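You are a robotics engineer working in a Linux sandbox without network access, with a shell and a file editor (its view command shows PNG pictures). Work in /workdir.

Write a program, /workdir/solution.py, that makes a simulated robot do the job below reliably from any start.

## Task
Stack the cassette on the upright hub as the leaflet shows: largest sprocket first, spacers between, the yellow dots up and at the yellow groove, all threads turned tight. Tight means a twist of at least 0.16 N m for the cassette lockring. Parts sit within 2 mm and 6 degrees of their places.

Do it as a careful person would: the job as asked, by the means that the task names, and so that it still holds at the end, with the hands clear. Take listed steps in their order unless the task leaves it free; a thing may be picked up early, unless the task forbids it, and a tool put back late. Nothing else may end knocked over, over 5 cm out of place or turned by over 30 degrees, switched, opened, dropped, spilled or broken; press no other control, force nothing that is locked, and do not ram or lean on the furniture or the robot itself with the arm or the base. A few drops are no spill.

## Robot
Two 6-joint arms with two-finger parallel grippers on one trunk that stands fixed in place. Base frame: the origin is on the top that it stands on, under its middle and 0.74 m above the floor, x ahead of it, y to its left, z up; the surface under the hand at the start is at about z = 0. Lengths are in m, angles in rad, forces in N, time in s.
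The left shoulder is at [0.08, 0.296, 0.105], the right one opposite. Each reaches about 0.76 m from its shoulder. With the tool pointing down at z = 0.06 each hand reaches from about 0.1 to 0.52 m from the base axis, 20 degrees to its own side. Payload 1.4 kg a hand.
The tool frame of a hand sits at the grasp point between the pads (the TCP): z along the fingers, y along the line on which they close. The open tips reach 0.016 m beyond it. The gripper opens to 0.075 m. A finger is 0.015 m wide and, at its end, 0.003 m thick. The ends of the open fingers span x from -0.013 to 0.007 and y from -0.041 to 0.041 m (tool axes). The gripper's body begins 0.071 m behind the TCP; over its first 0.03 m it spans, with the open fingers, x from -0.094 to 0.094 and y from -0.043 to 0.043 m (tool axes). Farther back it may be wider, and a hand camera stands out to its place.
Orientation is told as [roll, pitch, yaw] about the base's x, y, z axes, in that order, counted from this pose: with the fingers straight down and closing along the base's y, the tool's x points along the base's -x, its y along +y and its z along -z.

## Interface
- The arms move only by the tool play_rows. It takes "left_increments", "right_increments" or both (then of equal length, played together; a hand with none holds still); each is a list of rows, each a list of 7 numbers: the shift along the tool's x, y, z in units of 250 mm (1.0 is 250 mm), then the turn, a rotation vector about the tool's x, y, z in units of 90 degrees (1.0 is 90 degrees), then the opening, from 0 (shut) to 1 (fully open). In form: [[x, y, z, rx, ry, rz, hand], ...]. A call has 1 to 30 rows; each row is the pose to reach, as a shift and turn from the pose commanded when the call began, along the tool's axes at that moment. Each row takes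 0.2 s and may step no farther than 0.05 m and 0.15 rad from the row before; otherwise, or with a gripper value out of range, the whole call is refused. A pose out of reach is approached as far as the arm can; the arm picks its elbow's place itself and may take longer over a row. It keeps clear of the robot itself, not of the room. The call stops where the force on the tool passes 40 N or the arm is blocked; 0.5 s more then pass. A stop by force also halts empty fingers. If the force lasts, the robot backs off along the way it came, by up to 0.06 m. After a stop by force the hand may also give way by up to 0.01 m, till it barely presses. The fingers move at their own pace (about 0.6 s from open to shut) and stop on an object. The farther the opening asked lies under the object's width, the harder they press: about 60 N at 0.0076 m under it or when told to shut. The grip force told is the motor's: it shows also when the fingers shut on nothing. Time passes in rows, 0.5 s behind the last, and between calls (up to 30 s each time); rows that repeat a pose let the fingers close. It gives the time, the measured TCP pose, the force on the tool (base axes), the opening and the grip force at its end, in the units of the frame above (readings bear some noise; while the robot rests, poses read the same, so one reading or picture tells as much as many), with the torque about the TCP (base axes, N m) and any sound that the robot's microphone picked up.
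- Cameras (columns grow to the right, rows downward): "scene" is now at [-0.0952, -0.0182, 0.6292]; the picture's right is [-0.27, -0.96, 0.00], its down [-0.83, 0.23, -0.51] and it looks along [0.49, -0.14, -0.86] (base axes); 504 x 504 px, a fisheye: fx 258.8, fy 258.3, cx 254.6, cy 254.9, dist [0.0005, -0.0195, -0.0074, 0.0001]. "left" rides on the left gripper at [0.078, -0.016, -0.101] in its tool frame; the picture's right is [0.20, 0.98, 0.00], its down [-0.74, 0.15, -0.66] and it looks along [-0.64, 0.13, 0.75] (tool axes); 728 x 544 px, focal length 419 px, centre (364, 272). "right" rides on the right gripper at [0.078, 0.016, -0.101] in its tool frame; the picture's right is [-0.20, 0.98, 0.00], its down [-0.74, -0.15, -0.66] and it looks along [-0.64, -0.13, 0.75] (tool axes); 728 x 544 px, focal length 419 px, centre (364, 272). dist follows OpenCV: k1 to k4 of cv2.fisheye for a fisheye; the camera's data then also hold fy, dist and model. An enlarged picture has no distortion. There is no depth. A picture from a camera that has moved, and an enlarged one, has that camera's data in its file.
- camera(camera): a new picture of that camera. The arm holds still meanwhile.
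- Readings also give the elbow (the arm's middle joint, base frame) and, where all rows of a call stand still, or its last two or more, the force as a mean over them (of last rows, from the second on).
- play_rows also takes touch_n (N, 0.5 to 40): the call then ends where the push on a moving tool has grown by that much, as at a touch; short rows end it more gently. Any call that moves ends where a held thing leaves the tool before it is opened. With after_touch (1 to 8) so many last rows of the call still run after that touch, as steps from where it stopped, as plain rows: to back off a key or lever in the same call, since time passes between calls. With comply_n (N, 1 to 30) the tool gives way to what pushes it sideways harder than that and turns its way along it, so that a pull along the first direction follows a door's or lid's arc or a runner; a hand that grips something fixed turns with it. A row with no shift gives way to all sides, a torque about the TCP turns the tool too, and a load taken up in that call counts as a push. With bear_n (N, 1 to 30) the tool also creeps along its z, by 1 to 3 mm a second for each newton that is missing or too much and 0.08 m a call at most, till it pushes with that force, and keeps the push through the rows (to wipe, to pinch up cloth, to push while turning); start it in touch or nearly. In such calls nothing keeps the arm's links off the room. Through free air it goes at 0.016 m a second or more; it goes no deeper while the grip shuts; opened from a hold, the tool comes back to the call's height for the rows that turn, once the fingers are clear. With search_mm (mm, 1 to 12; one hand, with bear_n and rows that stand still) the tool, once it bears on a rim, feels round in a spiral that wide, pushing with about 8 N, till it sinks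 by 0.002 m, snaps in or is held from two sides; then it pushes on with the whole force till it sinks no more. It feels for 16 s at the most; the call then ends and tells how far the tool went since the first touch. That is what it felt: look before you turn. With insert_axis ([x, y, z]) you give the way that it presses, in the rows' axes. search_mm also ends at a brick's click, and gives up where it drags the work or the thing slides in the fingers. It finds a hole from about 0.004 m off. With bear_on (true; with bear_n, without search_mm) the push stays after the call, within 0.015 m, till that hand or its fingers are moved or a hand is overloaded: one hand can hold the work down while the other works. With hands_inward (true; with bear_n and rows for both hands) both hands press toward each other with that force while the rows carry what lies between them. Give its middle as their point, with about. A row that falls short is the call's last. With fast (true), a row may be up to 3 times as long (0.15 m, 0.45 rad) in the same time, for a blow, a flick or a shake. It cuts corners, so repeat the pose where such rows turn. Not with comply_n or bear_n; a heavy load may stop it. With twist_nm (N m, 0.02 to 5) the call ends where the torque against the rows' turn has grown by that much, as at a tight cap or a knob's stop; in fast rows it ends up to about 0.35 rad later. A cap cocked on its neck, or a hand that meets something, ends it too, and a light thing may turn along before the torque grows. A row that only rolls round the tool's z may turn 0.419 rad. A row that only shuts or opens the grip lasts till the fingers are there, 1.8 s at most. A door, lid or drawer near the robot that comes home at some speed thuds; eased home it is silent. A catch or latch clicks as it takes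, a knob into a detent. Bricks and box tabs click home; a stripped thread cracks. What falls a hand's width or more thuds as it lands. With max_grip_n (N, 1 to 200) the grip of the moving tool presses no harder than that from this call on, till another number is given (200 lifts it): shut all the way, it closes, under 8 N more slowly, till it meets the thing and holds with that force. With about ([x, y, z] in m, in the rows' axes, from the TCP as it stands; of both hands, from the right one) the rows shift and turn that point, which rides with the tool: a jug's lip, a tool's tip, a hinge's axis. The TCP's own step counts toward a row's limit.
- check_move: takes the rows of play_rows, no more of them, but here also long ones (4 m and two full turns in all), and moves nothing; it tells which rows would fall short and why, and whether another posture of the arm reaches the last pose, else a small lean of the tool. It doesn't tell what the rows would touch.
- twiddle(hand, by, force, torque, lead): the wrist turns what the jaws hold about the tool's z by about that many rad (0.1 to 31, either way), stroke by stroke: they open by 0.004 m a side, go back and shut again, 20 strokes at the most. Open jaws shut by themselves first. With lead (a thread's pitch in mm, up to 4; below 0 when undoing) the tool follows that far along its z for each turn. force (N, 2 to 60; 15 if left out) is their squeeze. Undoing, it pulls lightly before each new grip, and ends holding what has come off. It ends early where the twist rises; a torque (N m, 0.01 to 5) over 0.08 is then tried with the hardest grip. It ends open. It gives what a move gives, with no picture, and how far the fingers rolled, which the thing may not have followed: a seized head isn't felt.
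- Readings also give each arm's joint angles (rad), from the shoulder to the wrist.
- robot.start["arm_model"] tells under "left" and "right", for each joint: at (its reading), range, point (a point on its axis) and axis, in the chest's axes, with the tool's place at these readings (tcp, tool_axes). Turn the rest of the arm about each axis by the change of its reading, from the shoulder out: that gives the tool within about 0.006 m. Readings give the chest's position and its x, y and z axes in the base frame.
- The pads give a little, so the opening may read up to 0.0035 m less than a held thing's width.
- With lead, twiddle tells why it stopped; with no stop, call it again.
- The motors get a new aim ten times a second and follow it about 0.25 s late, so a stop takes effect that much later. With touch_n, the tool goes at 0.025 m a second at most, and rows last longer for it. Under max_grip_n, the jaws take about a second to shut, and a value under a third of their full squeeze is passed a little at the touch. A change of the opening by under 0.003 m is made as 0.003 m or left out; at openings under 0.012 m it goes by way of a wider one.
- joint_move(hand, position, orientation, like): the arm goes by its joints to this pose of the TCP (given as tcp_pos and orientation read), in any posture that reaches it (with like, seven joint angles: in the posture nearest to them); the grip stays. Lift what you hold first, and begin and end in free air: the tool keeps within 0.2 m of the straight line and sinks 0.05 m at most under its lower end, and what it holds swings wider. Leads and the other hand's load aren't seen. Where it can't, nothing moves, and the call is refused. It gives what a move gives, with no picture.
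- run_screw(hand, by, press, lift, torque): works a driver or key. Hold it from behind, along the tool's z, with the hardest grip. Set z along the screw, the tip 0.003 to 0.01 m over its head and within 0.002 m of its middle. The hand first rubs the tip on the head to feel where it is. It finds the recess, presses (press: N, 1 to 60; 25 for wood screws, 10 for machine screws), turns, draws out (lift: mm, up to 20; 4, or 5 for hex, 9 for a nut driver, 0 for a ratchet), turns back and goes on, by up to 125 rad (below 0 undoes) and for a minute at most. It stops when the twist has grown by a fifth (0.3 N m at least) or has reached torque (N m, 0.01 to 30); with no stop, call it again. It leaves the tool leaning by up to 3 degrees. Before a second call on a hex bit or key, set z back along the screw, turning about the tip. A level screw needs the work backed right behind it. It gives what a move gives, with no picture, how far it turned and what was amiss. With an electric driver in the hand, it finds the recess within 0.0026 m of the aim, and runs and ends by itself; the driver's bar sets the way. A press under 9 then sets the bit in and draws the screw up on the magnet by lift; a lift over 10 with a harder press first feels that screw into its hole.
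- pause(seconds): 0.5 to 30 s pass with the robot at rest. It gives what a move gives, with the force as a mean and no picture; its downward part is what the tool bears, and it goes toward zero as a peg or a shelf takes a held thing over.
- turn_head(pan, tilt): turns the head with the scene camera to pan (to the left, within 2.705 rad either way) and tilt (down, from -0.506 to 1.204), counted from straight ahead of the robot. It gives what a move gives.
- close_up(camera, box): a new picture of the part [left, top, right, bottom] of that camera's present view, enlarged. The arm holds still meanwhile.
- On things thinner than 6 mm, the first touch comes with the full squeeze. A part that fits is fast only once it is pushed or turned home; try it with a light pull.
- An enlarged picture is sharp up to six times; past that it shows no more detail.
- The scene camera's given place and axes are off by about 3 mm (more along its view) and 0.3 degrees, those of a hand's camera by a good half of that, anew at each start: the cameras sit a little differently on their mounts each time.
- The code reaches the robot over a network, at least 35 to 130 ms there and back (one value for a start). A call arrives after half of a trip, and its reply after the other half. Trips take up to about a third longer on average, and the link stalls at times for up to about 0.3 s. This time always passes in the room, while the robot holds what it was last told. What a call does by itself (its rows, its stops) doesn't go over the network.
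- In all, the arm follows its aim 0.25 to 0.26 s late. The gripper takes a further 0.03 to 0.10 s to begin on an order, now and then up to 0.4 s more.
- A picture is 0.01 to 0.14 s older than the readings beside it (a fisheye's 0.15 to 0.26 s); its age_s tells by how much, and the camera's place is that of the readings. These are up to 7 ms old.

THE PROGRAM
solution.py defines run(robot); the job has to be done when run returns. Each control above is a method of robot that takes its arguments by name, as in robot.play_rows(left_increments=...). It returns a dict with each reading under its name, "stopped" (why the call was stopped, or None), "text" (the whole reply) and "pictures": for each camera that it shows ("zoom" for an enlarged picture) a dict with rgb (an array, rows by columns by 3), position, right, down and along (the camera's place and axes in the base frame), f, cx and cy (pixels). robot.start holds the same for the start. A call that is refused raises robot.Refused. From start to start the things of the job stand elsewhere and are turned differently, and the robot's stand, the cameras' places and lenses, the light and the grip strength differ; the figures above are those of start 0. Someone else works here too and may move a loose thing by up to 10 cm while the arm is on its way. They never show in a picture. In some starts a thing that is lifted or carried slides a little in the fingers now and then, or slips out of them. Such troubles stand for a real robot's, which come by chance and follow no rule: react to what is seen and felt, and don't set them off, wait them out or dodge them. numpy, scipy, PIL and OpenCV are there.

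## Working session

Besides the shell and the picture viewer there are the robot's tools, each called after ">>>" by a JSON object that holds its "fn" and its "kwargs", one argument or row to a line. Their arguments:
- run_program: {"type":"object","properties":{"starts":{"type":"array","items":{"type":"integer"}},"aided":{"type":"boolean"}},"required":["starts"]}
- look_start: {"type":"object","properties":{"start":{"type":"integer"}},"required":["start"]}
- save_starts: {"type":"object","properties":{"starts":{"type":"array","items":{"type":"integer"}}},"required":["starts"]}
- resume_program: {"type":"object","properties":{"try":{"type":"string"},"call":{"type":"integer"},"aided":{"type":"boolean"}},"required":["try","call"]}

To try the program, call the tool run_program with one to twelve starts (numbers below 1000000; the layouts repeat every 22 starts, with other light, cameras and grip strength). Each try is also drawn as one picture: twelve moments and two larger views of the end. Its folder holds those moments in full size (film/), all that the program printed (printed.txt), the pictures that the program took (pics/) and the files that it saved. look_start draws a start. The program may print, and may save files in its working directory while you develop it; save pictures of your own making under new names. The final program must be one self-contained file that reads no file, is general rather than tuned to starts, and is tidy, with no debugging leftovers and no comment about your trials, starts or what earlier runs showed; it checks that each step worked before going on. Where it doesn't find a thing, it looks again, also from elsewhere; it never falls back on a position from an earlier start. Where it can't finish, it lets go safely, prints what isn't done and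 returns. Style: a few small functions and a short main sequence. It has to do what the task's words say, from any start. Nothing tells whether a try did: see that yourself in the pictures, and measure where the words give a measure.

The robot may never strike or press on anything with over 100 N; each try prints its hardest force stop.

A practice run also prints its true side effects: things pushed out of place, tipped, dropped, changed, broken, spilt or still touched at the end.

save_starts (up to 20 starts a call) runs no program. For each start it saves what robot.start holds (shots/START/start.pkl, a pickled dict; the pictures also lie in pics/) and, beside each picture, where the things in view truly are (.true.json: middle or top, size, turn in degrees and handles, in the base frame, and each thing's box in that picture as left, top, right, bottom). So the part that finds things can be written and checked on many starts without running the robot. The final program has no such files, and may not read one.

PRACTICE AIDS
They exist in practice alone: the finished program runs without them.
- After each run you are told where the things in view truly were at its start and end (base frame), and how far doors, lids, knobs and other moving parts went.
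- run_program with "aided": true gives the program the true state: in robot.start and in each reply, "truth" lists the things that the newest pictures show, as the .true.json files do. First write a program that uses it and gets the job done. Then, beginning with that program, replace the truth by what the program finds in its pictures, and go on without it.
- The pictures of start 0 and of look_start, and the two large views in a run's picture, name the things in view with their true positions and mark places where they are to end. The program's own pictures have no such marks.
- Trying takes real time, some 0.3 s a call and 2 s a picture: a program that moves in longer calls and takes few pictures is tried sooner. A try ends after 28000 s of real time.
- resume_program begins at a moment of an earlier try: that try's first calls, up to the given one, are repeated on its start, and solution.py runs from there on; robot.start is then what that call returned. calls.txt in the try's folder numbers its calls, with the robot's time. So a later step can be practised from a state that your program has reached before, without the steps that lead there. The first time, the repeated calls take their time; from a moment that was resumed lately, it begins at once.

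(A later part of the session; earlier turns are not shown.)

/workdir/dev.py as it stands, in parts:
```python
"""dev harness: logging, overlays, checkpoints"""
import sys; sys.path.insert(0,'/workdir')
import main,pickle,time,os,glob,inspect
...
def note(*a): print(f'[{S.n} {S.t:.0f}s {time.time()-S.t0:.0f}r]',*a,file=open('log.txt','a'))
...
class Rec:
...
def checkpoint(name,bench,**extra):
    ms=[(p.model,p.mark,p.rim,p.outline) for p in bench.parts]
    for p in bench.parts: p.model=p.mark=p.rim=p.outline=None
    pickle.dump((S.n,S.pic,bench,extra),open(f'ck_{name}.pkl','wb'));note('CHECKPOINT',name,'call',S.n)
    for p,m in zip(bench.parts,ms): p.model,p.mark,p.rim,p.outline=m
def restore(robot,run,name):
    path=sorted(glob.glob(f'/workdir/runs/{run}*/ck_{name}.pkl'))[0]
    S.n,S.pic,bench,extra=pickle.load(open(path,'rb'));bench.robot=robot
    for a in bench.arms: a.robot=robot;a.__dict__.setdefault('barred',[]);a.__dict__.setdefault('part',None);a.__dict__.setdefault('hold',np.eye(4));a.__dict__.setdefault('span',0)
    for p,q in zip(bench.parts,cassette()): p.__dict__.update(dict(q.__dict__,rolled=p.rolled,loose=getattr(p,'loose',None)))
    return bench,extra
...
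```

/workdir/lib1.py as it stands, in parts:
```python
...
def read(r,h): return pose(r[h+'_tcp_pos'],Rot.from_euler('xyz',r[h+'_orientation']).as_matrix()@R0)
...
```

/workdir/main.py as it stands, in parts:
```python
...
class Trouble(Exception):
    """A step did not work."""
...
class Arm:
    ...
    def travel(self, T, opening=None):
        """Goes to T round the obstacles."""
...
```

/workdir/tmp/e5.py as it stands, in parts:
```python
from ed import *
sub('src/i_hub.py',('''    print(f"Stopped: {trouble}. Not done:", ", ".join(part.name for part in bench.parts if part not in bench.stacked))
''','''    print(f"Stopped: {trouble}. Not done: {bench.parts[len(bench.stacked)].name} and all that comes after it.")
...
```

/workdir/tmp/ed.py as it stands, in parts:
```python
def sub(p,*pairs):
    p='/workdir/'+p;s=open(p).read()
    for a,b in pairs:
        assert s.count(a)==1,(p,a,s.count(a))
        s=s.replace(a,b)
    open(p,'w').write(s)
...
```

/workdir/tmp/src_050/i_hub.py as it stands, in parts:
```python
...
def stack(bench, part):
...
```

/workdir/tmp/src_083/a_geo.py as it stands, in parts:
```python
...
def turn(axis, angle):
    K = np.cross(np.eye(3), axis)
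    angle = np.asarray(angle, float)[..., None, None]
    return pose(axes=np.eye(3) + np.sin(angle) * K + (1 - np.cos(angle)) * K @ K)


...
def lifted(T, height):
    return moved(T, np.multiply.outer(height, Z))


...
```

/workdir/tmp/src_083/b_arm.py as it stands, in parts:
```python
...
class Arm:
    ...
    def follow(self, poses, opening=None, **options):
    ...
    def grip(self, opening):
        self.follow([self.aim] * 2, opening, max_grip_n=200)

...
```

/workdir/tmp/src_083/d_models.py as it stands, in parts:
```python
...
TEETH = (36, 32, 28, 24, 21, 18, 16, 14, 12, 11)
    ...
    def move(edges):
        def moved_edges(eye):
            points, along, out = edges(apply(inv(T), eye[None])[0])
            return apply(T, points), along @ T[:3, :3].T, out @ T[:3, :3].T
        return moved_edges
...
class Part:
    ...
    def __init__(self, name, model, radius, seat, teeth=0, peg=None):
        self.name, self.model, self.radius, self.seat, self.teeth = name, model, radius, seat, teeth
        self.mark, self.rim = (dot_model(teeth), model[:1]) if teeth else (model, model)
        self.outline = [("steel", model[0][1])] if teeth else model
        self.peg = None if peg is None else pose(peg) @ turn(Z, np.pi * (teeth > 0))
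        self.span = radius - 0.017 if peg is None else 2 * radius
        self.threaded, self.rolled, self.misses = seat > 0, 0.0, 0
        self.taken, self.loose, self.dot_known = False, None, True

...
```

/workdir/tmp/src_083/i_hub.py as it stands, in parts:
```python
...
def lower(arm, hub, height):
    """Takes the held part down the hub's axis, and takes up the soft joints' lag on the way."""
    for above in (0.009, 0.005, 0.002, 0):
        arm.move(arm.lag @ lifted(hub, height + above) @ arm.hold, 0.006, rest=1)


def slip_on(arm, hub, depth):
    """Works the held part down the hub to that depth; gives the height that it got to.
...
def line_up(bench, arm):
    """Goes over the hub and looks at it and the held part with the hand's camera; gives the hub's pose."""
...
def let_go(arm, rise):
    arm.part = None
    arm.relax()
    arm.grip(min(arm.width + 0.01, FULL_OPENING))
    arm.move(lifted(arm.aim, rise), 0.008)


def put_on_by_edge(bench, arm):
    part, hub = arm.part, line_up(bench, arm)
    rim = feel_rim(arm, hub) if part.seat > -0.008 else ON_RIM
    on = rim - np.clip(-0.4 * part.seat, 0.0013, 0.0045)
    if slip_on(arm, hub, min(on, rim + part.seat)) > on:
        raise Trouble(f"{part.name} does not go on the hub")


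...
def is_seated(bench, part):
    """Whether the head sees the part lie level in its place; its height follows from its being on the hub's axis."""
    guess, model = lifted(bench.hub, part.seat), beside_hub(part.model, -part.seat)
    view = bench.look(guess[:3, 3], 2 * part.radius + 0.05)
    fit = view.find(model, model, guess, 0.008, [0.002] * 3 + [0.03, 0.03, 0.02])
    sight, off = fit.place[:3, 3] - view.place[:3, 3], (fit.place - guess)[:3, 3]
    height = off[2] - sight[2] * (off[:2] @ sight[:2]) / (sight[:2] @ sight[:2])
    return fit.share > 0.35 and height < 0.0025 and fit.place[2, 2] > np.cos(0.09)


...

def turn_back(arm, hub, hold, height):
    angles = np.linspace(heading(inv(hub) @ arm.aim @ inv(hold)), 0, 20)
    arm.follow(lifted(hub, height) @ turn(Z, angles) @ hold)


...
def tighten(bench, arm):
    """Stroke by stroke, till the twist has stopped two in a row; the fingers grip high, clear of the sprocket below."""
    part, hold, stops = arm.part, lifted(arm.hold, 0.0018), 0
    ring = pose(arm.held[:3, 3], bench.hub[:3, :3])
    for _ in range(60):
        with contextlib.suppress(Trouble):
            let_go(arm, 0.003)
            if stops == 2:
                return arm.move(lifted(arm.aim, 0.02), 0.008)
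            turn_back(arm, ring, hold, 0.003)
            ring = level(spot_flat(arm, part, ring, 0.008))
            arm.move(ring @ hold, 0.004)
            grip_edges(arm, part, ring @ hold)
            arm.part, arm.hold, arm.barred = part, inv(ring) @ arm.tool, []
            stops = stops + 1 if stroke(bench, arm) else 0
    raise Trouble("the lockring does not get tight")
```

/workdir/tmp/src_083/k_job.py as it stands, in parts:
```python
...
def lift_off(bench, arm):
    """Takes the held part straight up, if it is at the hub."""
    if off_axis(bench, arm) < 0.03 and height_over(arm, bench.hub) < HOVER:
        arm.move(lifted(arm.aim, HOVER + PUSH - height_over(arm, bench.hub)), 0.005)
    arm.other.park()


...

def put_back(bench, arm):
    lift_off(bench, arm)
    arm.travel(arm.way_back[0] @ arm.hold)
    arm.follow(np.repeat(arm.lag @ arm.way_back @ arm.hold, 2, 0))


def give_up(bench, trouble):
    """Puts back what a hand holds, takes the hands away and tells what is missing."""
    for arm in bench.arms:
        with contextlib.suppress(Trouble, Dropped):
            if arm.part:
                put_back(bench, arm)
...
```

```bash
cd /workdir; cat > tmp/e2.py <<'E'
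import sys;sys.path.insert(0,'tmp')
from ed import *
sub('src/i_hub.py',
('''def put_on_by_edge(bench, arm):
    part, hub = arm.part, line_up(bench, arm)
''','''def put_on_by_edge(bench, arm):
    """The fingertips may meet the sprocket below before the part is felt to sink, so in the end it is left to slide down."""
    part, hub = arm.part, line_up(bench, arm)
'''),
('''    on = rim - np.clip(-0.4 * part.seat, 0.0013, 0.0045)
    if slip_on(arm, hub, min(on, rim + part.seat)) > on:
''','''    on, part.pushes = rim - np.clip(-0.4 * part.seat, 0.0013, 0.0045), part.pushes + 1
    if slip_on(arm, hub, min(on, rim + part.seat)) > on and part.pushes % 3:
'''),
('''    """Whether the head sees the part lie level in its place; its height follows from its being on the hub's axis."""
    guess, model =''','''    """Whether the head sees the part lie level in its place; its height follows from its being on the hub's axis.

    The last sprocket sinks only 0.002 m into the splines, so less is allowed for it."""
    guess, model ='''),
('''height < 0.0025 and''','''height < (0.0006 if part.teeth == TEETH[-1] else 0.0025) and'''),
('''def turn_back(arm, hub, hold, height):
''','''def turn_back(arm, hub, hold, height, opening=None):
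'''),
('''    arm.follow(lifted(hub, height) @ turn(Z, angles) @ hold)
''','''    arm.follow(lifted(hub, height) @ turn(Z, angles) @ hold, opening)
'''),
('''            turn_back(arm, ring, hold, 0.003)
''','''            turn_back(arm, ring, hold, 0.003, part.span + 0.008)
'''))
sub('src/d_models.py',('''self.threaded, self.rolled, self.misses = seat > 0, 0.0, 0''','''self.threaded, self.rolled, self.misses, self.pushes = seat > 0, 0.0, 0, 0'''))
E
python3 tmp/e2.py && python3 build.py; cat > solution.py <<'E'
import sys; sys.path.insert(0,'/workdir')
from dev import *
import traceback
def run(robot):
    b=restore(Rec(robot),'083_start539','18')[0]
    p=b.parts[18];p.pushes=2
    _ls=main.stroke;n=[0]
    def st(bench,arm):
        n[0]+=1;r=_ls(bench,arm)
        if n[0]==3:
            note('FORCED SLIP');arm.part=None;arm.grip(0.048);arm.move(lifted(arm.aim,0.004),0.002,rest=1);arm.grip(0)
        if n[0]==5: raise RuntimeError('enough')
        return r
    main.stroke=st
    try:
        main.stack(b,p);checkpoint('19',b);main.stack(b,b.parts[19])
    except Exception as e: note('TROUBLE',repr(e),traceback.format_exc()[-600:])
E
```

```text
(no output)
```

>>> {"fn": "resume_program", "kwargs": {
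  "try": "083_start539",
  "call": 653
}}

```text
start 539: the program ran to its end; ended at 1517 s after 111 calls; force stops 0; side effects: cs lock is still touched; picture: runs/084_start539/film.png
truly, at the start (base frame, m): thirty six tooth sprocket middle [0.378, 0.181, 0.086], turned 95.0 degrees; sprocket spacer middle [0.393, -0.164, 0.027], turned -91.0 degrees; thirty two tooth sprocket middle [0.34, 0.178, 0.078], turned 95.0 degrees; sprocket spacer middle [0.392, -0.236, 0.027], turned -91.0 degrees; twenty eight tooth sprocket middle [0.301, 0.175, 0.07], turned 95.0 degrees; sprocket spacer middle [0.391, -0.308, 0.027], turned -91.0 degrees; twenty four tooth sprocket middle [0.263, 0.172, 0.062], turned 95.0 degrees; sprocket spacer middle [0.39, -0.38, 0.027], turned -91.0 degrees; twenty one tooth sprocket middle [0.224, 0.168, 0.056], turned 95.0 degrees; sprocket spacer middle [0.389, -0.452, 0.027], turned -91.0 degrees; eighteen tooth sprocket middle [0.187, 0.165, 0.05], turned 95.0 degrees; sixteen tooth sprocket middle [0.149, 0.162, 0.046], turned 95.0 degrees; fourteen tooth sprocket middle [0.241, -0.174, 0.025], turned -91.0 degrees; sprocket spacer middle [0.32, -0.343, 0.027], turned -91.0 degrees; twelve tooth sprocket middle [0.24, -0.264, 0.025], turned -91.0 degrees; sprocket spacer middle [0.319, -0.415, 0.027], turned -91.0 degrees
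truly, at the end (base frame, m): thirty six tooth sprocket middle [0.26, -0.035, 0.126], turned -90.0 degrees; thirty two tooth sprocket middle [0.26, -0.035, 0.13], turned -90.0 degrees; twenty eight tooth sprocket middle [0.26, -0.035, 0.134], turned -90.0 degrees; twenty four tooth sprocket middle [0.26, -0.035, 0.138], turned -90.0 degrees; sprocket spacer middle [0.26, -0.035, 0.155], turned -49.0 degrees; twenty one tooth sprocket middle [0.26, -0.035, 0.142], turned -90.0 degrees; sprocket spacer middle [0.26, -0.035, 0.159], turned -19.0 degrees; eighteen tooth sprocket middle [0.26, -0.035, 0.145], turned -90.0 degrees; sixteen tooth sprocket middle [0.26, -0.035, 0.149], turned -90.0 degrees; fourteen tooth sprocket middle [0.26, -0.035, 0.153], turned -90.0 degrees; twelve tooth sprocket middle [0.26, -0.035, 0.157], turned -90.0 degrees; eleven tooth sprocket middle [0.26, -0.035, 0.161], turned -90.0 degrees; cassette lockring middle [0.26, -0.035, 0.165], turned -85.0 degrees; sprocket board middle [0.263, 0.172, 0.014], turned -85.0 degrees; spacer board middle [0.311, -0.307, 0.015], turned -91.0 degrees; cassette leaflet middle [0.572, -0.2, 0.133], turned -92.0 degrees
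```

```bash
cd /workdir; cut -c1-180 runs/084_start539/log.txt | grep -v "let_go\|spot_flat" | head -50
```

```text
[653 0s 1189r] plan the 11 tooth sprocket right lean 25 head -139 turn 0 0.1
[667 1353s 1199r] grip_edges right P [ 238.4 -354.2   38.3] lag [-0.2  0.1  0.1] [ 0.   0.2 -0.1] F [0.5, -0.5, -0.7] w 47.9 56.4
[670 1359s 1206r] f113 line_up share 0.56 off [0.1 0.7 0.1] [-0.2  0.6 -0.2] at [262.9 -41.1 186.4]
[670 1359s 1206r] f114 find_hub_again share 0.55 off [-1.3 -1.2 -0.5] [-1.6  0.6 -0.2] at [265.6 -35.9 161.5]
[676 1367s 1213r] rim 1.8
[681 1373s 1218r]   wiggle 1 part [-1.1 -0.8  1.9] [-0.8  0.6 -0.5] aim [-1.2  0.8 -2. ] [-0.3  0.2 -0.1] F [-1.2, -0.3, 1.7] w 47.9
[682 1378s 1227r]   wiggle 2 part [-0.5  0.1 -0.3] [-0.4  0.5 -0.6] aim [-0.1  1.5 -1. ] [-0.3  0.2 -0.1] F [0.1, -0.1, -1.0] w 47.9
[682 1378s 1227r] slip_on -> -0.3 depth 0.5
[688 1390s 1236r] f115 is_seated share 0.7 off [ 0.3 -0.1 -0.4] [-0.2  0.5 -0.2] at [264.  -37.1 160.4]
[688 1390s 1236r] STACKED the 11 tooth sprocket [-0.  -0.1 -0.7] [-0.2  0.5 -0.2]
[688 1390s 1236r] CHECKPOINT 19 call 688
[688 1390s 1237r] plan the lockring right lean 25 head -50 turn -30 1.1
[695 1401s 1243r] grip_edges right P [ 236.2 -435.1   41.6] lag [0.4 0.5 0. ] [-0.1 -0.1 -0. ] F [-0.1, 0.4, -0.2] w 38.4 57.7
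[698 1409s 1252r] f117 line_up share 0.76 off [ 0.2 -2.   0.3] [-0.1  0.1 -1.8] at [265.1 -34.9 192.9]
[698 1409s 1252r] f118 find_hub_again share 0.67 off [ 0.8 -2.1  0.1] [-0.5 -0.4  0. ] at [263.5 -35.1 162.1]
[703 1416s 1258r]   wiggle 1 part [-0.1  0.4  7.5] [-0.2  0.2 -0.3] aim [-0.2  0.2  5.9] [-0.6 -0.2 -0. ] F [0.1, -1.0, 1.0] w 38.4
[705 1424s 1264r] stroke False part [-0.1 -0.1  7.2] [ -0.2  -0.8 -99.5] M [-0.07, 0.05, 0.06] w 38.4
[707 1427s 1267r] start_thread right P [259.9 -37.1 183.2] lag [-0.   0.1  0.1] [-0.4 -0.   0.1] F [0.7, -3.2, -1.6] w 38.4 58.1
[718 1440s 1275r] grip_edges right P [263.9 -39.3 184.3] lag [-0.5  0.4  0.2] [ 0. -0. -0.] F [2.2, 0.1, 3.3] w 38.4 57.7
[720 1448s 1282r] stroke False part [1.  1.1 7. ] [   0.4   -0.2 -100.1] M [0.03, 0.01, 0.05] w 38.4
[730 1460s 1290r] grip_edges right P [264.3 -39.8 184.3] lag [-0.   0.1 -0. ] [-0.1  0.1  0.1] F [-1.0, -1.1, -1.2] w 38.8 56.5
[732 1468s 1298r] stroke False part [0.9 1.  6.8] [  0.2  -0.  -99.6] M [-0.01, -0.05, 0.01] w 38.8
[732 1468s 1298r] FORCED SLIP
[735 1472s 1300r]   !! play_rows stopped in row 2 (right hand): the held thing left the tool; the commanded pose is now the measured one []
[735 1472s 1300r]   ?? trouble ('the right arm was held up',) ['follow', 'grip', 'st', 'tighten', 'put_on', 'stack']
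[745 1484s 1308r] grip_edges right P [264.6 -39.8 184.9] lag [0. 0. 0.] [ 0. -0.  0.] F [-0.1, -0.9, -0.8] w 38.4 57.9
[747 1493s 1315r] stroke False part [-0.8  0.2  6.2] [  0.2   0.2 -99.7] M [0.19, 0.1, 0.07] w 38.4
[762 1508s 1325r] grip_edges right P [264.9 -40.6 183.4] lag [-0.1  0.2 -0.1] [0. 0. 0.] F [0.2, -0.4, 1.5] w 38.8 56.4
[764 1517s 1332r] stroke False part [-0.9  1.3  5.7] [  0.4  -0.3 -99.9] M [0.38, -0.13, 0.06] w 38.8
[764 1517s 1332r] TROUBLE RuntimeError('enough') run
    main.stack(b,p);checkpoint('19',b);main.stack(b,b.parts[19])
                                       ~~~~~~~~~~^^^^^^^^^^^^^^^
  File "/workdir/main.py", line 1942, in stack
    put_on(bench, part)
    ~~~~~~^^^^^^^^^^^^^
  File "/workdir/main.py", line 1916, in put_on
    return tighten(bench, arm)
  File "/workdir/main.py", line 1635, in tighten
    stops = stops + 1 if stroke(bench, arm) else 0
                         ~~~~~~^^^^^^^^^^^^
  File "solution.py", line 12, in st
    if n[0]==5: raise RuntimeError('enough')
                ^^^^^^^^^^^^^^^^^^^^^^^^^^^^
RuntimeError: enough
```

```bash
cd /workdir; cat > solution.py <<'E'
import sys; sys.path.insert(0,'/workdir')
from dev import *
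import traceback
def run(robot):
    b=restore(Rec(robot),'083_start539','18')[0]
    p=b.parts[18];p.pushes=2;p.misses=2
    _ge=main.grip_edges
    main.grip_edges=lambda arm,part,T:_ge(arm,part,lifted(T,-0.0005))
    try: main.stack(b,p)
    except Exception as e: note('TROUBLE',repr(e),traceback.format_exc()[-600:])
E
```

```text
(no output)
```

>>> {"fn": "resume_program", "kwargs": {
  "try": "083_start539",
  "call": 653
}}

```text
start 539: the program ran to its end; ended at 1666 s after 177 calls; force stops 0; side effects: none; picture: runs/085_start539/film.png
truly, at the start (base frame, m): thirty six tooth sprocket middle [0.378, 0.181, 0.086], turned 95.0 degrees; sprocket spacer middle [0.393, -0.164, 0.027], turned -91.0 degrees; thirty two tooth sprocket middle [0.34, 0.178, 0.078], turned 95.0 degrees; sprocket spacer middle [0.392, -0.236, 0.027], turned -91.0 degrees; twenty eight tooth sprocket middle [0.301, 0.175, 0.07], turned 95.0 degrees; sprocket spacer middle [0.391, -0.308, 0.027], turned -91.0 degrees; twenty four tooth sprocket middle [0.263, 0.172, 0.062], turned 95.0 degrees; sprocket spacer middle [0.39, -0.38, 0.027], turned -91.0 degrees; twenty one tooth sprocket middle [0.224, 0.168, 0.056], turned 95.0 degrees; sprocket spacer middle [0.389, -0.452, 0.027], turned -91.0 degrees; eighteen tooth sprocket middle [0.187, 0.165, 0.05], turned 95.0 degrees; sixteen tooth sprocket middle [0.149, 0.162, 0.046], turned 95.0 degrees; fourteen tooth sprocket middle [0.241, -0.174, 0.025], turned -91.0 degrees; sprocket spacer middle [0.32, -0.343, 0.027], turned -91.0 degrees; twelve tooth sprocket middle [0.24, -0.264, 0.025], turned -91.0 degrees; sprocket spacer middle [0.319, -0.415, 0.027], turned -91.0 degrees
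truly, at the end (base frame, m): thirty six tooth sprocket middle [0.26, -0.035, 0.126], turned -90.0 degrees; thirty two tooth sprocket middle [0.26, -0.035, 0.13], turned -90.0 degrees; twenty eight tooth sprocket middle [0.26, -0.035, 0.134], turned -90.0 degrees; twenty four tooth sprocket middle [0.26, -0.035, 0.138], turned -90.0 degrees; sprocket spacer middle [0.26, -0.035, 0.155], turned -48.0 degrees; twenty one tooth sprocket middle [0.26, -0.035, 0.142], turned -90.0 degrees; sprocket spacer middle [0.26, -0.035, 0.159], turned -18.0 degrees; eighteen tooth sprocket middle [0.26, -0.035, 0.145], turned -90.0 degrees; sixteen tooth sprocket middle [0.26, -0.035, 0.149], turned -90.0 degrees; fourteen tooth sprocket middle [0.26, -0.035, 0.153], turned -90.0 degrees; twelve tooth sprocket middle [0.26, -0.035, 0.157], turned -90.0 degrees; eleven tooth sprocket middle [0.26, -0.035, 0.161], turned -90.0 degrees; cassette lockring middle [0.237, -0.434, 0.025], turned -91.0 degrees
```

```bash
cd /workdir; cut -c1-180 runs/085_start539/log.txt | grep -v "sighting" | head -50
```

```text
[653 0s 1r] plan the 11 tooth sprocket right lean 25 head -139 turn 0 0.0
[655 1341s 4r] f111 spot_flat share 0.53 off [2.4 0.8 0.9] [-0.6 -0.1  1.9] at [ 241.8 -351.4   23.7]
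[655 1341s 4r] f112 spot_flat share 0.63 off [-0.9 -0.7 -0.5] [ 0.4 -0.5 -0.4] at [ 242.8 -350.7   23.1]
[666 1352s 10r] grip_edges right P [ 237.7 -353.7   35.9] lag [0.1 0.3 0.5] [-0.1 -0.1  0. ] F [0.7, -0.2, 0.0] w 47.9 56.2
[669 1358s 16r] f113 line_up share 0.6 off [-0.2  0.2  2.3] [-0.5 -0.1 -0.5] at [263.7 -37.5 187.9]
[669 1358s 17r] f114 find_hub_again share 0.64 off [-0.6 -0.7  0.1] [0.1 0.1 0.8] at [264.9 -36.4 162.1]
[675 1366s 22r] rim 0.7
[680 1373s 37r]   wiggle 1 part [-1.3 -1.3  0.9] [-0.9  0.7  0.2] aim [-1.3 -0.2 -3.5] [-0.2  0.2  0.3] F [0.2, 1.7, 2.0] w 47.9
[681 1375s 57r]   wiggle 1 part [-1.  -1.4  1.1] [-0.9  0.9  0.1] aim [-0.   1.2 -3.5] [-0.2  0.2  0.3] F [-0.4, 0.3, 2.7] w 47.9
[682 1380s 96r]   wiggle 2 part [0.2 0.  0.6] [-1.   0.8 -0.2] aim [ 1.   2.6 -3.4] [-0.2  0.2  0.3] F [0.3, -0.3, 1.3] w 47.9
[683 1386s 151r]   wiggle 3 part [-0.5 -0.9  0.7] [-1.   0.9  0.2] aim [ 0.8  2.6 -3.9] [-0.2  0.2  0.3] F [0.1, -1.8, -1.6] w 47.9
[685 1396s 226r]   wiggle 4 part [ 0.2 -0.2  0.9] [-0.8  0.9 -0.2] aim [ 1.3  3.5 -3.8] [-0.2  0.2  0.3] F [0.6, 1.4, 1.0] w 47.9
[685 1396s 226r] slip_on -> 0.9 depth -0.6
[688 1399s 235r] let_go right P [259.  -39.5 188.3] lag [-0.8  0.5  0.4] [ 0.3 -0.1 -0. ] F [0.7, -1.1, -1.3] w 57.8 0.1
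[691 1408s 241r] f115 is_seated share 0.76 off [ 0.6 -0.6  0.7] [2.6 5.9 0.3] at [263.7 -36.5 161.5]
[691 1408s 241r]   ?? UNSEATED the 11 tooth sprocket [-0.  -0.6 -0.1] [2.6 5.9 0.3]
[722 1446s 287r] loose None
[724 1453s 292r] f140 find_hub_again share 0.62 off [ 0.3 -2.2  0.4] [-0.3 -0.1 -0.2] at [264.  -35.  162.4]
[729 1460s 307r]   wiggle 1 part [-1.6 -0.9  2.8] [-0.7  0.6  0.1] aim [-0.4  1.1 -3.9] [ 0.4 -0.3  0.3] F [1.2, -0.3, 1.6] w 38.0
[730 1465s 354r]   wiggle 2 part [-1.5 -2.7  2.5] [-0.9  0.7  0.2] aim [ 1.2  2.  -2.1] [ 0.4 -0.3  0.3] F [-0.3, 0.9, 1.3] w 38.0
[731 1471s 424r]   wiggle 3 part [-0.2 -0.3  2.9] [-1.   0.8  0.2] aim [ 2.7  4.7 -2.3] [ 0.4 -0.3  0.3] F [-0.3, 0.0, 1.4] w 38.0
[733 1480s 508r]   wiggle 4 part [1.5 0.6 3.1] [-0.6  0.6  0.3] aim [ 2.9  4.9 -2. ] [ 0.4 -0.3  0.3] F [1.3, 1.1, 2.5] w 37.6
[733 1480s 508r] slip_on -> 3.1 depth -1.2
[737 1492s 519r] f141 is_seated share 0.6 off [-0.1 -1.1  0.7] [ 4.6  0.6 -0.7] at [264.4 -36.  161.5]
[737 1492s 519r]   ?? UNSEATED the 11 tooth sprocket [-0.  -1.1  0.8] [ 4.6  0.6 -0.7]
[768 1530s 562r] loose None
[770 1537s 566r] f166 find_hub_again share 0.68 off [ 0.2 -2.2  0.2] [-0.6 -0.1 -0. ] at [264.1 -34.9 162.2]
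[775 1545s 586r]   wiggle 1 part [-2.3 -2.1  2.8] [-1.   0.8 -0.3] aim [-1.1  1.6 -3.4] [ 0.1  0.  -0.1] F [0.8, 1.3, 2.5] w 38.0
[776 1549s 632r]   wiggle 2 part [-2.5 -0.8  2.6] [-1.   1.2 -0.4] aim [ 1.2  3.7 -1.6] [ 0.1  0.  -0.1] F [-0.7, 0.3, 0.7] w 38.0
[777 1556s 700r]   wiggle 3 part [ 1.9 -0.4  3.3] [-1.   0.8 -0.5] aim [ 3.7  4.6 -1.7] [ 0.1  0.  -0.1] F [-0.1, -0.2, 1.3] w 37.6
[779 1565s 785r]   wiggle 4 part [-0.2  1.4  3.4] [-0.7  0.8 -0.2] aim [ 1.8  4.9 -1. ] [ 0.1  0.  -0.1] F [1.5, 1.9, 3.0] w 38.0
[779 1565s 785r] slip_on -> 3.4 depth -1.2
[783 1576s 796r] f167 is_seated share 0.62 off [-0.2 -1.1  0.5] [ 4.5  0.8 -0.7] at [264.5 -36.1 161.3]
[783 1576s 796r]   ?? UNSEATED the 11 tooth sprocket [-0.  -1.1  0.7] [ 4.5  0.8 -0.7]
[814 1613s 838r] loose None
[818 1630s 847r] f192 find_hub_again share 0.63 off [-1.1 -0.4 -0.9] [ 1.1 -0.6 -0.7] at [265.4 -36.8 161.1]
[823 1638s 866r]   wiggle 1 part [-0.2  1.4  1.9] [ 1.2  0.7 -0.1] aim [ 0.2 -1.  -4.7] [0.1 0.1 0. ] F [-0.3, -0.4, 1.2] w 38.0
[824 1642s 917r]   wiggle 2 part [-1.3  1.3  2. ] [ 1.1  0.8 -0.4] aim [ 0.4 -2.3 -3.7] [0.1 0.1 0. ] F [-0.3, 2.0, 0.2] w 38.0
[825 1649s 989r]   wiggle 3 part [-1.5  0.5  1.7] [ 1.6  1.1 -0.2] aim [ 1.7 -3.5 -3.6] [0.1 0.1 0. ] F [-0.3, 2.3, 0.9] w 38.0
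[827 1658s 1092r]   wiggle 4 part [0.8 0.5 2. ] [ 1.4  1.  -0.3] aim [ 3.3 -4.  -3.9] [0.1 0.1 0. ] F [-1.0, 0.4, 0.4] w 38.0
[827 1658s 1092r] slip_on -> 2.0 depth -1.2
[830 1666s 1102r] f193 is_seated share 0.7 off [ 0.3 -0.2 -0.6] [-0.1  0.4  0.4] at [264.  -37.  160.2]
[830 1666s 1102r] STACKED the 11 tooth sprocket [-0.  -0.2 -1. ] [-0.1  0.4  0.4]
```

```bash
cd /workdir; cat > tmp/e3.py <<'E'
import sys;sys.path.insert(0,'tmp')
from ed import *
sub('src/i_hub.py',
('''def put_on_by_edge(bench, arm):
    """The fingertips may meet the sprocket below before the part is felt to sink, so in the end it is left to slide down."""
''','''def put_back(bench, arm):
    lift_off(bench, arm)
    arm.travel(arm.way_back[0] @ arm.hold)
    arm.follow(np.repeat(arm.lag @ arm.way_back @ arm.hold, 2, 0))


def put_on_by_edge(bench, arm):
    """In a deep grip the fingertips meet the sprocket below too soon.

    So a part that doesn't sink is put back to be gripped anew, and in the end it is left to slide down."""
'''),
('''    if slip_on(arm, hub, min(on, rim + part.seat)) > on and part.pushes % 3:
        raise Trouble(f"{part.name} does not go on the hub")
''','''    if slip_on(arm, hub, min(on, rim + part.seat)) <= on or part.pushes >= 6:
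        return
    if part.pushes % 2:
        raise Trouble(f"{part.name} does not go on the hub")
    put_back(bench, arm)
    let_go(arm, 0.03)
    part.misses = 0
    raise Dropped
'''))
sub('src/k_job.py',('''def put_back(bench, arm):
    lift_off(bench, arm)
    arm.travel(arm.way_back[0] @ arm.hold)
    arm.follow(np.repeat(arm.lag @ arm.way_back @ arm.hold, 2, 0))


''',''))
E
python3 tmp/e3.py && python3 build.py; grep -n "class Dropped" -A2 main.py; cat > solution.py <<'E'
import sys; sys.path.insert(0,'/workdir')
from dev import *
import traceback
def run(robot):
    b=restore(Rec(robot),'083_start539','18')[0]
    p=b.parts[18];p.pushes=1;p.misses=2
    _s=main.slip_on;t0=time.time()
    def so(arm,hub,depth):
        if p.pushes==2: lower(arm,hub,0.003);return 0.01
        if time.time()-t0>170: raise RuntimeError('time')
        return _s(arm,hub,depth)
    main.slip_on=so
    _w=main.wiggle
    def w(*a):
        if a[4]>2: raise RuntimeError('slow')
        return _w(*a)
    main.wiggle=w
    def rub(*a): raise RuntimeError('rub')
    main.rub_home=rub
    try: main.stack(b,p)
    except Exception as e: note('TROUBLE',repr(e),traceback.format_exc()[-600:])
E
```

```text
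19:class Dropped(Exception):
20-    """A part has left the hand."""
21-
```

>>> {"fn": "resume_program", "kwargs": {
  "try": "083_start539",
  "call": 653
}}

```text
start 539: the program ran to its end; ended at 1475 s after 89 calls; force stops 0; side effects: none; picture: runs/086_start539/film.png
truly, at the start (base frame, m): thirty six tooth sprocket middle [0.378, 0.181, 0.086], turned 95.0 degrees; sprocket spacer middle [0.393, -0.164, 0.027], turned -91.0 degrees; thirty two tooth sprocket middle [0.34, 0.178, 0.078], turned 95.0 degrees; sprocket spacer middle [0.392, -0.236, 0.027], turned -91.0 degrees; twenty eight tooth sprocket middle [0.301, 0.175, 0.07], turned 95.0 degrees; sprocket spacer middle [0.391, -0.308, 0.027], turned -91.0 degrees; twenty four tooth sprocket middle [0.263, 0.172, 0.062], turned 95.0 degrees; sprocket spacer middle [0.39, -0.38, 0.027], turned -91.0 degrees; twenty one tooth sprocket middle [0.224, 0.168, 0.056], turned 95.0 degrees; sprocket spacer middle [0.389, -0.452, 0.027], turned -91.0 degrees; eighteen tooth sprocket middle [0.187, 0.165, 0.05], turned 95.0 degrees; sixteen tooth sprocket middle [0.149, 0.162, 0.046], turned 95.0 degrees; fourteen tooth sprocket middle [0.241, -0.174, 0.025], turned -91.0 degrees; sprocket spacer middle [0.32, -0.343, 0.027], turned -91.0 degrees; twelve tooth sprocket middle [0.24, -0.264, 0.025], turned -91.0 degrees; sprocket spacer middle [0.319, -0.415, 0.027], turned -91.0 degrees
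truly, at the end (base frame, m): thirty six tooth sprocket middle [0.26, -0.035, 0.126], turned -90.0 degrees; thirty two tooth sprocket middle [0.26, -0.035, 0.13], turned -90.0 degrees; twenty eight tooth sprocket middle [0.26, -0.035, 0.134], turned -90.0 degrees; twenty four tooth sprocket middle [0.26, -0.035, 0.138], turned -90.0 degrees; sprocket spacer middle [0.26, -0.035, 0.155], turned -49.0 degrees; twenty one tooth sprocket middle [0.26, -0.035, 0.142], turned -90.0 degrees; sprocket spacer middle [0.26, -0.035, 0.159], turned -18.0 degrees; eighteen tooth sprocket middle [0.26, -0.035, 0.145], turned -90.0 degrees; sixteen tooth sprocket middle [0.26, -0.035, 0.149], turned -90.0 degrees; fourteen tooth sprocket middle [0.26, -0.035, 0.153], turned -90.0 degrees; twelve tooth sprocket middle [0.26, -0.035, 0.157], turned -90.0 degrees; eleven tooth sprocket middle [0.26, -0.035, 0.161], turned -90.0 degrees; cassette lockring middle [0.237, -0.434, 0.025], turned -91.0 degrees
```

```bash
cd /workdir; cut -c1-180 runs/086_start539/log.txt | grep -v "sighting" | head -40
```

```text
[653 0s 0r] plan the 11 tooth sprocket right lean 25 head -139 turn 0 0.0
[655 1341s 3r] f111 spot_flat share 0.53 off [2.4 0.8 0.9] [-0.6 -0.1  1.9] at [ 241.8 -351.4   23.7]
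[655 1341s 4r] f112 spot_flat share 0.63 off [-0.9 -0.7 -0.5] [ 0.4 -0.5 -0.4] at [ 242.8 -350.7   23.1]
[660 1347s 7r] grip_edges right P [ 237.5 -354.3   36. ] lag [-0.1 -0.  -0. ] [-0.  0. -0.] F [0.5, -0.7, 0.9] w 47.9 55.9
[663 1353s 13r] f113 line_up share 0.61 off [-1.1  0.   2.4] [-1.  -0.   0.2] at [264.5 -38.9 184.6]
[663 1353s 13r] f114 find_hub_again share 0.58 off [-1.  -1.2 -0.4] [-0.8 -0.1 -0.4] at [265.3 -36.  161.6]
[669 1361s 29r] rim 1.2
[679 1378s 41r] let_go right P [ 231.8 -353.8   66.2] lag [-1.5  1.2 -1.8] [0.1 0.1 0. ] F [-0.8, -0.2, -0.5] w 57.8 0.0
[711 1420s 88r] loose None
[711 1420s 88r] plan the 11 tooth sprocket right lean 25 head -139 turn 0 0.0
[713 1429s 93r] f139 spot_flat share 0.29 off [-3.6 -0.8 -7.4] [0.  0.3 2.7] at [ 246.4 -350.    15.7]
[713 1429s 93r] f140 <genexpr> share 0.37 off [ 6.1  3.4 -3.6] [ 3.  14.7 -1.8] at [ 236.6 -353.8   19.6]
[713 1429s 93r] f141 <genexpr> share 0.3 off [-5.9 -1.6 -3.6] [-4.1 -2.4  6.7] at [ 248.7 -350.3   19.3]
[713 1429s 93r] f142 <genexpr> share 0.36 off [ 3.1 -5.5 -3.3] [-8.7  2.  -8.5] at [ 241.  -347.1   17.3]
[713 1429s 94r] f143 <genexpr> share 0.64 off [6.9 3.2 1.3] [-14.8  15.   -2.4] at [ 235.5 -353.6   23.4]
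[713 1429s 94r] f144 <genexpr> share 0.65 off [6.1 3.1 3.6] [-7.7 -1.1 -1.8] at [ 235.5 -353.6   23.3]
[713 1429s 94r] f145 <genexpr> share 0.64 off [6.8 3.  2.1] [-1. 15.  1.] at [ 235.5 -353.6   23.3]
[713 1429s 94r] f146 <genexpr> share 0.65 off [6.7 2.4 3.1] [16.1 12.6  5.1] at [ 235.6 -353.6   23.3]
[713 1429s 94r] f147 <genexpr> share 0.65 off [7.1 3.  1. ] [ 6.  27.1  3.6] at [ 235.6 -353.6   23.3]
[713 1429s 95r] f148 <genexpr> share 0.3 off [-6.7  4.  -9.3] [0.5 6.2 9.7] at [ 246.8 -350.3   11.8]
[713 1429s 95r] f149 <genexpr> share 0.33 off [ 2.1 -0.3  2.3] [ 8.5 -3.2  3. ] at [ 241.2 -350.7   25.8]
[713 1429s 95r] f150 <genexpr> share 0.35 off [  0.8  -1.7 -11.5] [  4.4 -17.2  -3.3] at [ 236.6 -348.8   13.5]
[713 1429s 95r] f151 <genexpr> share 0.35 off [0.8 1.7 1.9] [0.9 0.7 4.8] at [ 242.4 -352.1   25.4]
[713 1429s 95r] f152 <genexpr> share 0.29 off [ -3.6  -6.9 -23.3] [ 5.7 -5.7 -1.6] at [ 240.2 -354.2   -1.1]
[713 1429s 95r] f153 spot_flat share 0.68 off [-0.  -0.   0.1] [ 0.3 -0.3 -0. ] at [ 235.5 -353.6   23.4]
[713 1429s 96r] plan the 11 tooth sprocket right lean 25 head -123 turn 0 0.0
[715 1435s 99r] f154 spot_flat share 0.83 off [0.4 0.2 1.2] [-0.2  0.4 -0. ] at [ 234.7 -353.9   24.3]
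[715 1435s 99r] f155 spot_flat share 0.48 off [-0.1 -0.2  0.1] [ 0.2 -0.6 -0.2] at [ 234.8 -353.7   24.4]
[722 1442s 103r] grip_edges right P [ 227.1 -353.4   38.3] lag [-1.  -0.   0.3] [-0.  0. -0.] F [0.9, 0.2, -0.1] w 47.1 57.9
[725 1449s 109r] f156 line_up share 0.6 off [-0.7 -0.1  0. ] [-0.3 -0.4 -0.5] at [262.8 -37.3 182.1]
[725 1449s 110r] f157 find_hub_again share 0.51 off [-0.7 -1.1 -0. ] [-1.6  1.6 -0.1] at [265.  -36.1 162. ]
[731 1457s 115r] rim 0.9
[736 1463s 123r] slip_on -> -1.1 depth -0.4
[739 1466s 135r] let_go right P [265.9 -35.8 187.9] lag [-0.1 -0.7 -0.4] [ 0.1 -0.2 -0.1] F [-1.0, 0.1, -1.2] w 56.6 0.2
[742 1475s 140r] f158 is_seated share 0.68 off [ 0.4 -0.3 -0.5] [-0.4  0.5  0.2] at [263.9 -36.9 160.3]
[742 1475s 140r] STACKED the 11 tooth sprocket [-0.  -0.2 -1. ] [-0.4  0.5  0.2]
```

```bash
cd /workdir; cp main.py solution.py; cp main.py tmp/main_087.py; cp -r src tmp/src_087; head -22 solution.py; grep -nE "print\(|open\(|import |pickle|truth|\bstart [0-9]|trial|debug" solution.py; python3 -c "import ast;ast.parse(open('solution.py').read());import solution;print(solution.run)"; awk 'length>140' solution.py | wc -l; wc -l solution.py
```

```text
"""Stacks the ten-speed cassette on its hub and turns the lockring tight."""
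import contextlib
import itertools

import cv2
import numpy as np
from numpy.linalg import inv, norm
from scipy import fft, ndimage, optimize
from scipy.spatial.transform import Rotation

X, Y, Z = np.eye(3)
RANDOM = np.random.default_rng(0)


class Trouble(Exception):
    """A step did not work."""


class Dropped(Exception):
    """A part has left the hand."""


2:import contextlib
3:import itertools
5:import cv2
6:import numpy as np
7:from numpy.linalg import inv, norm
8:from scipy import fft, ndimage, optimize
9:from scipy.spatial.transform import Rotation
1981:    print(f"Stopped: {trouble}. Not done: {bench.parts[len(bench.stacked)].name} and all that comes after it.")
1990:        print("The cassette is stacked and the lockring is tight.")
<function run at 0x7f5683f61f80>
1
1992 solution.py
```

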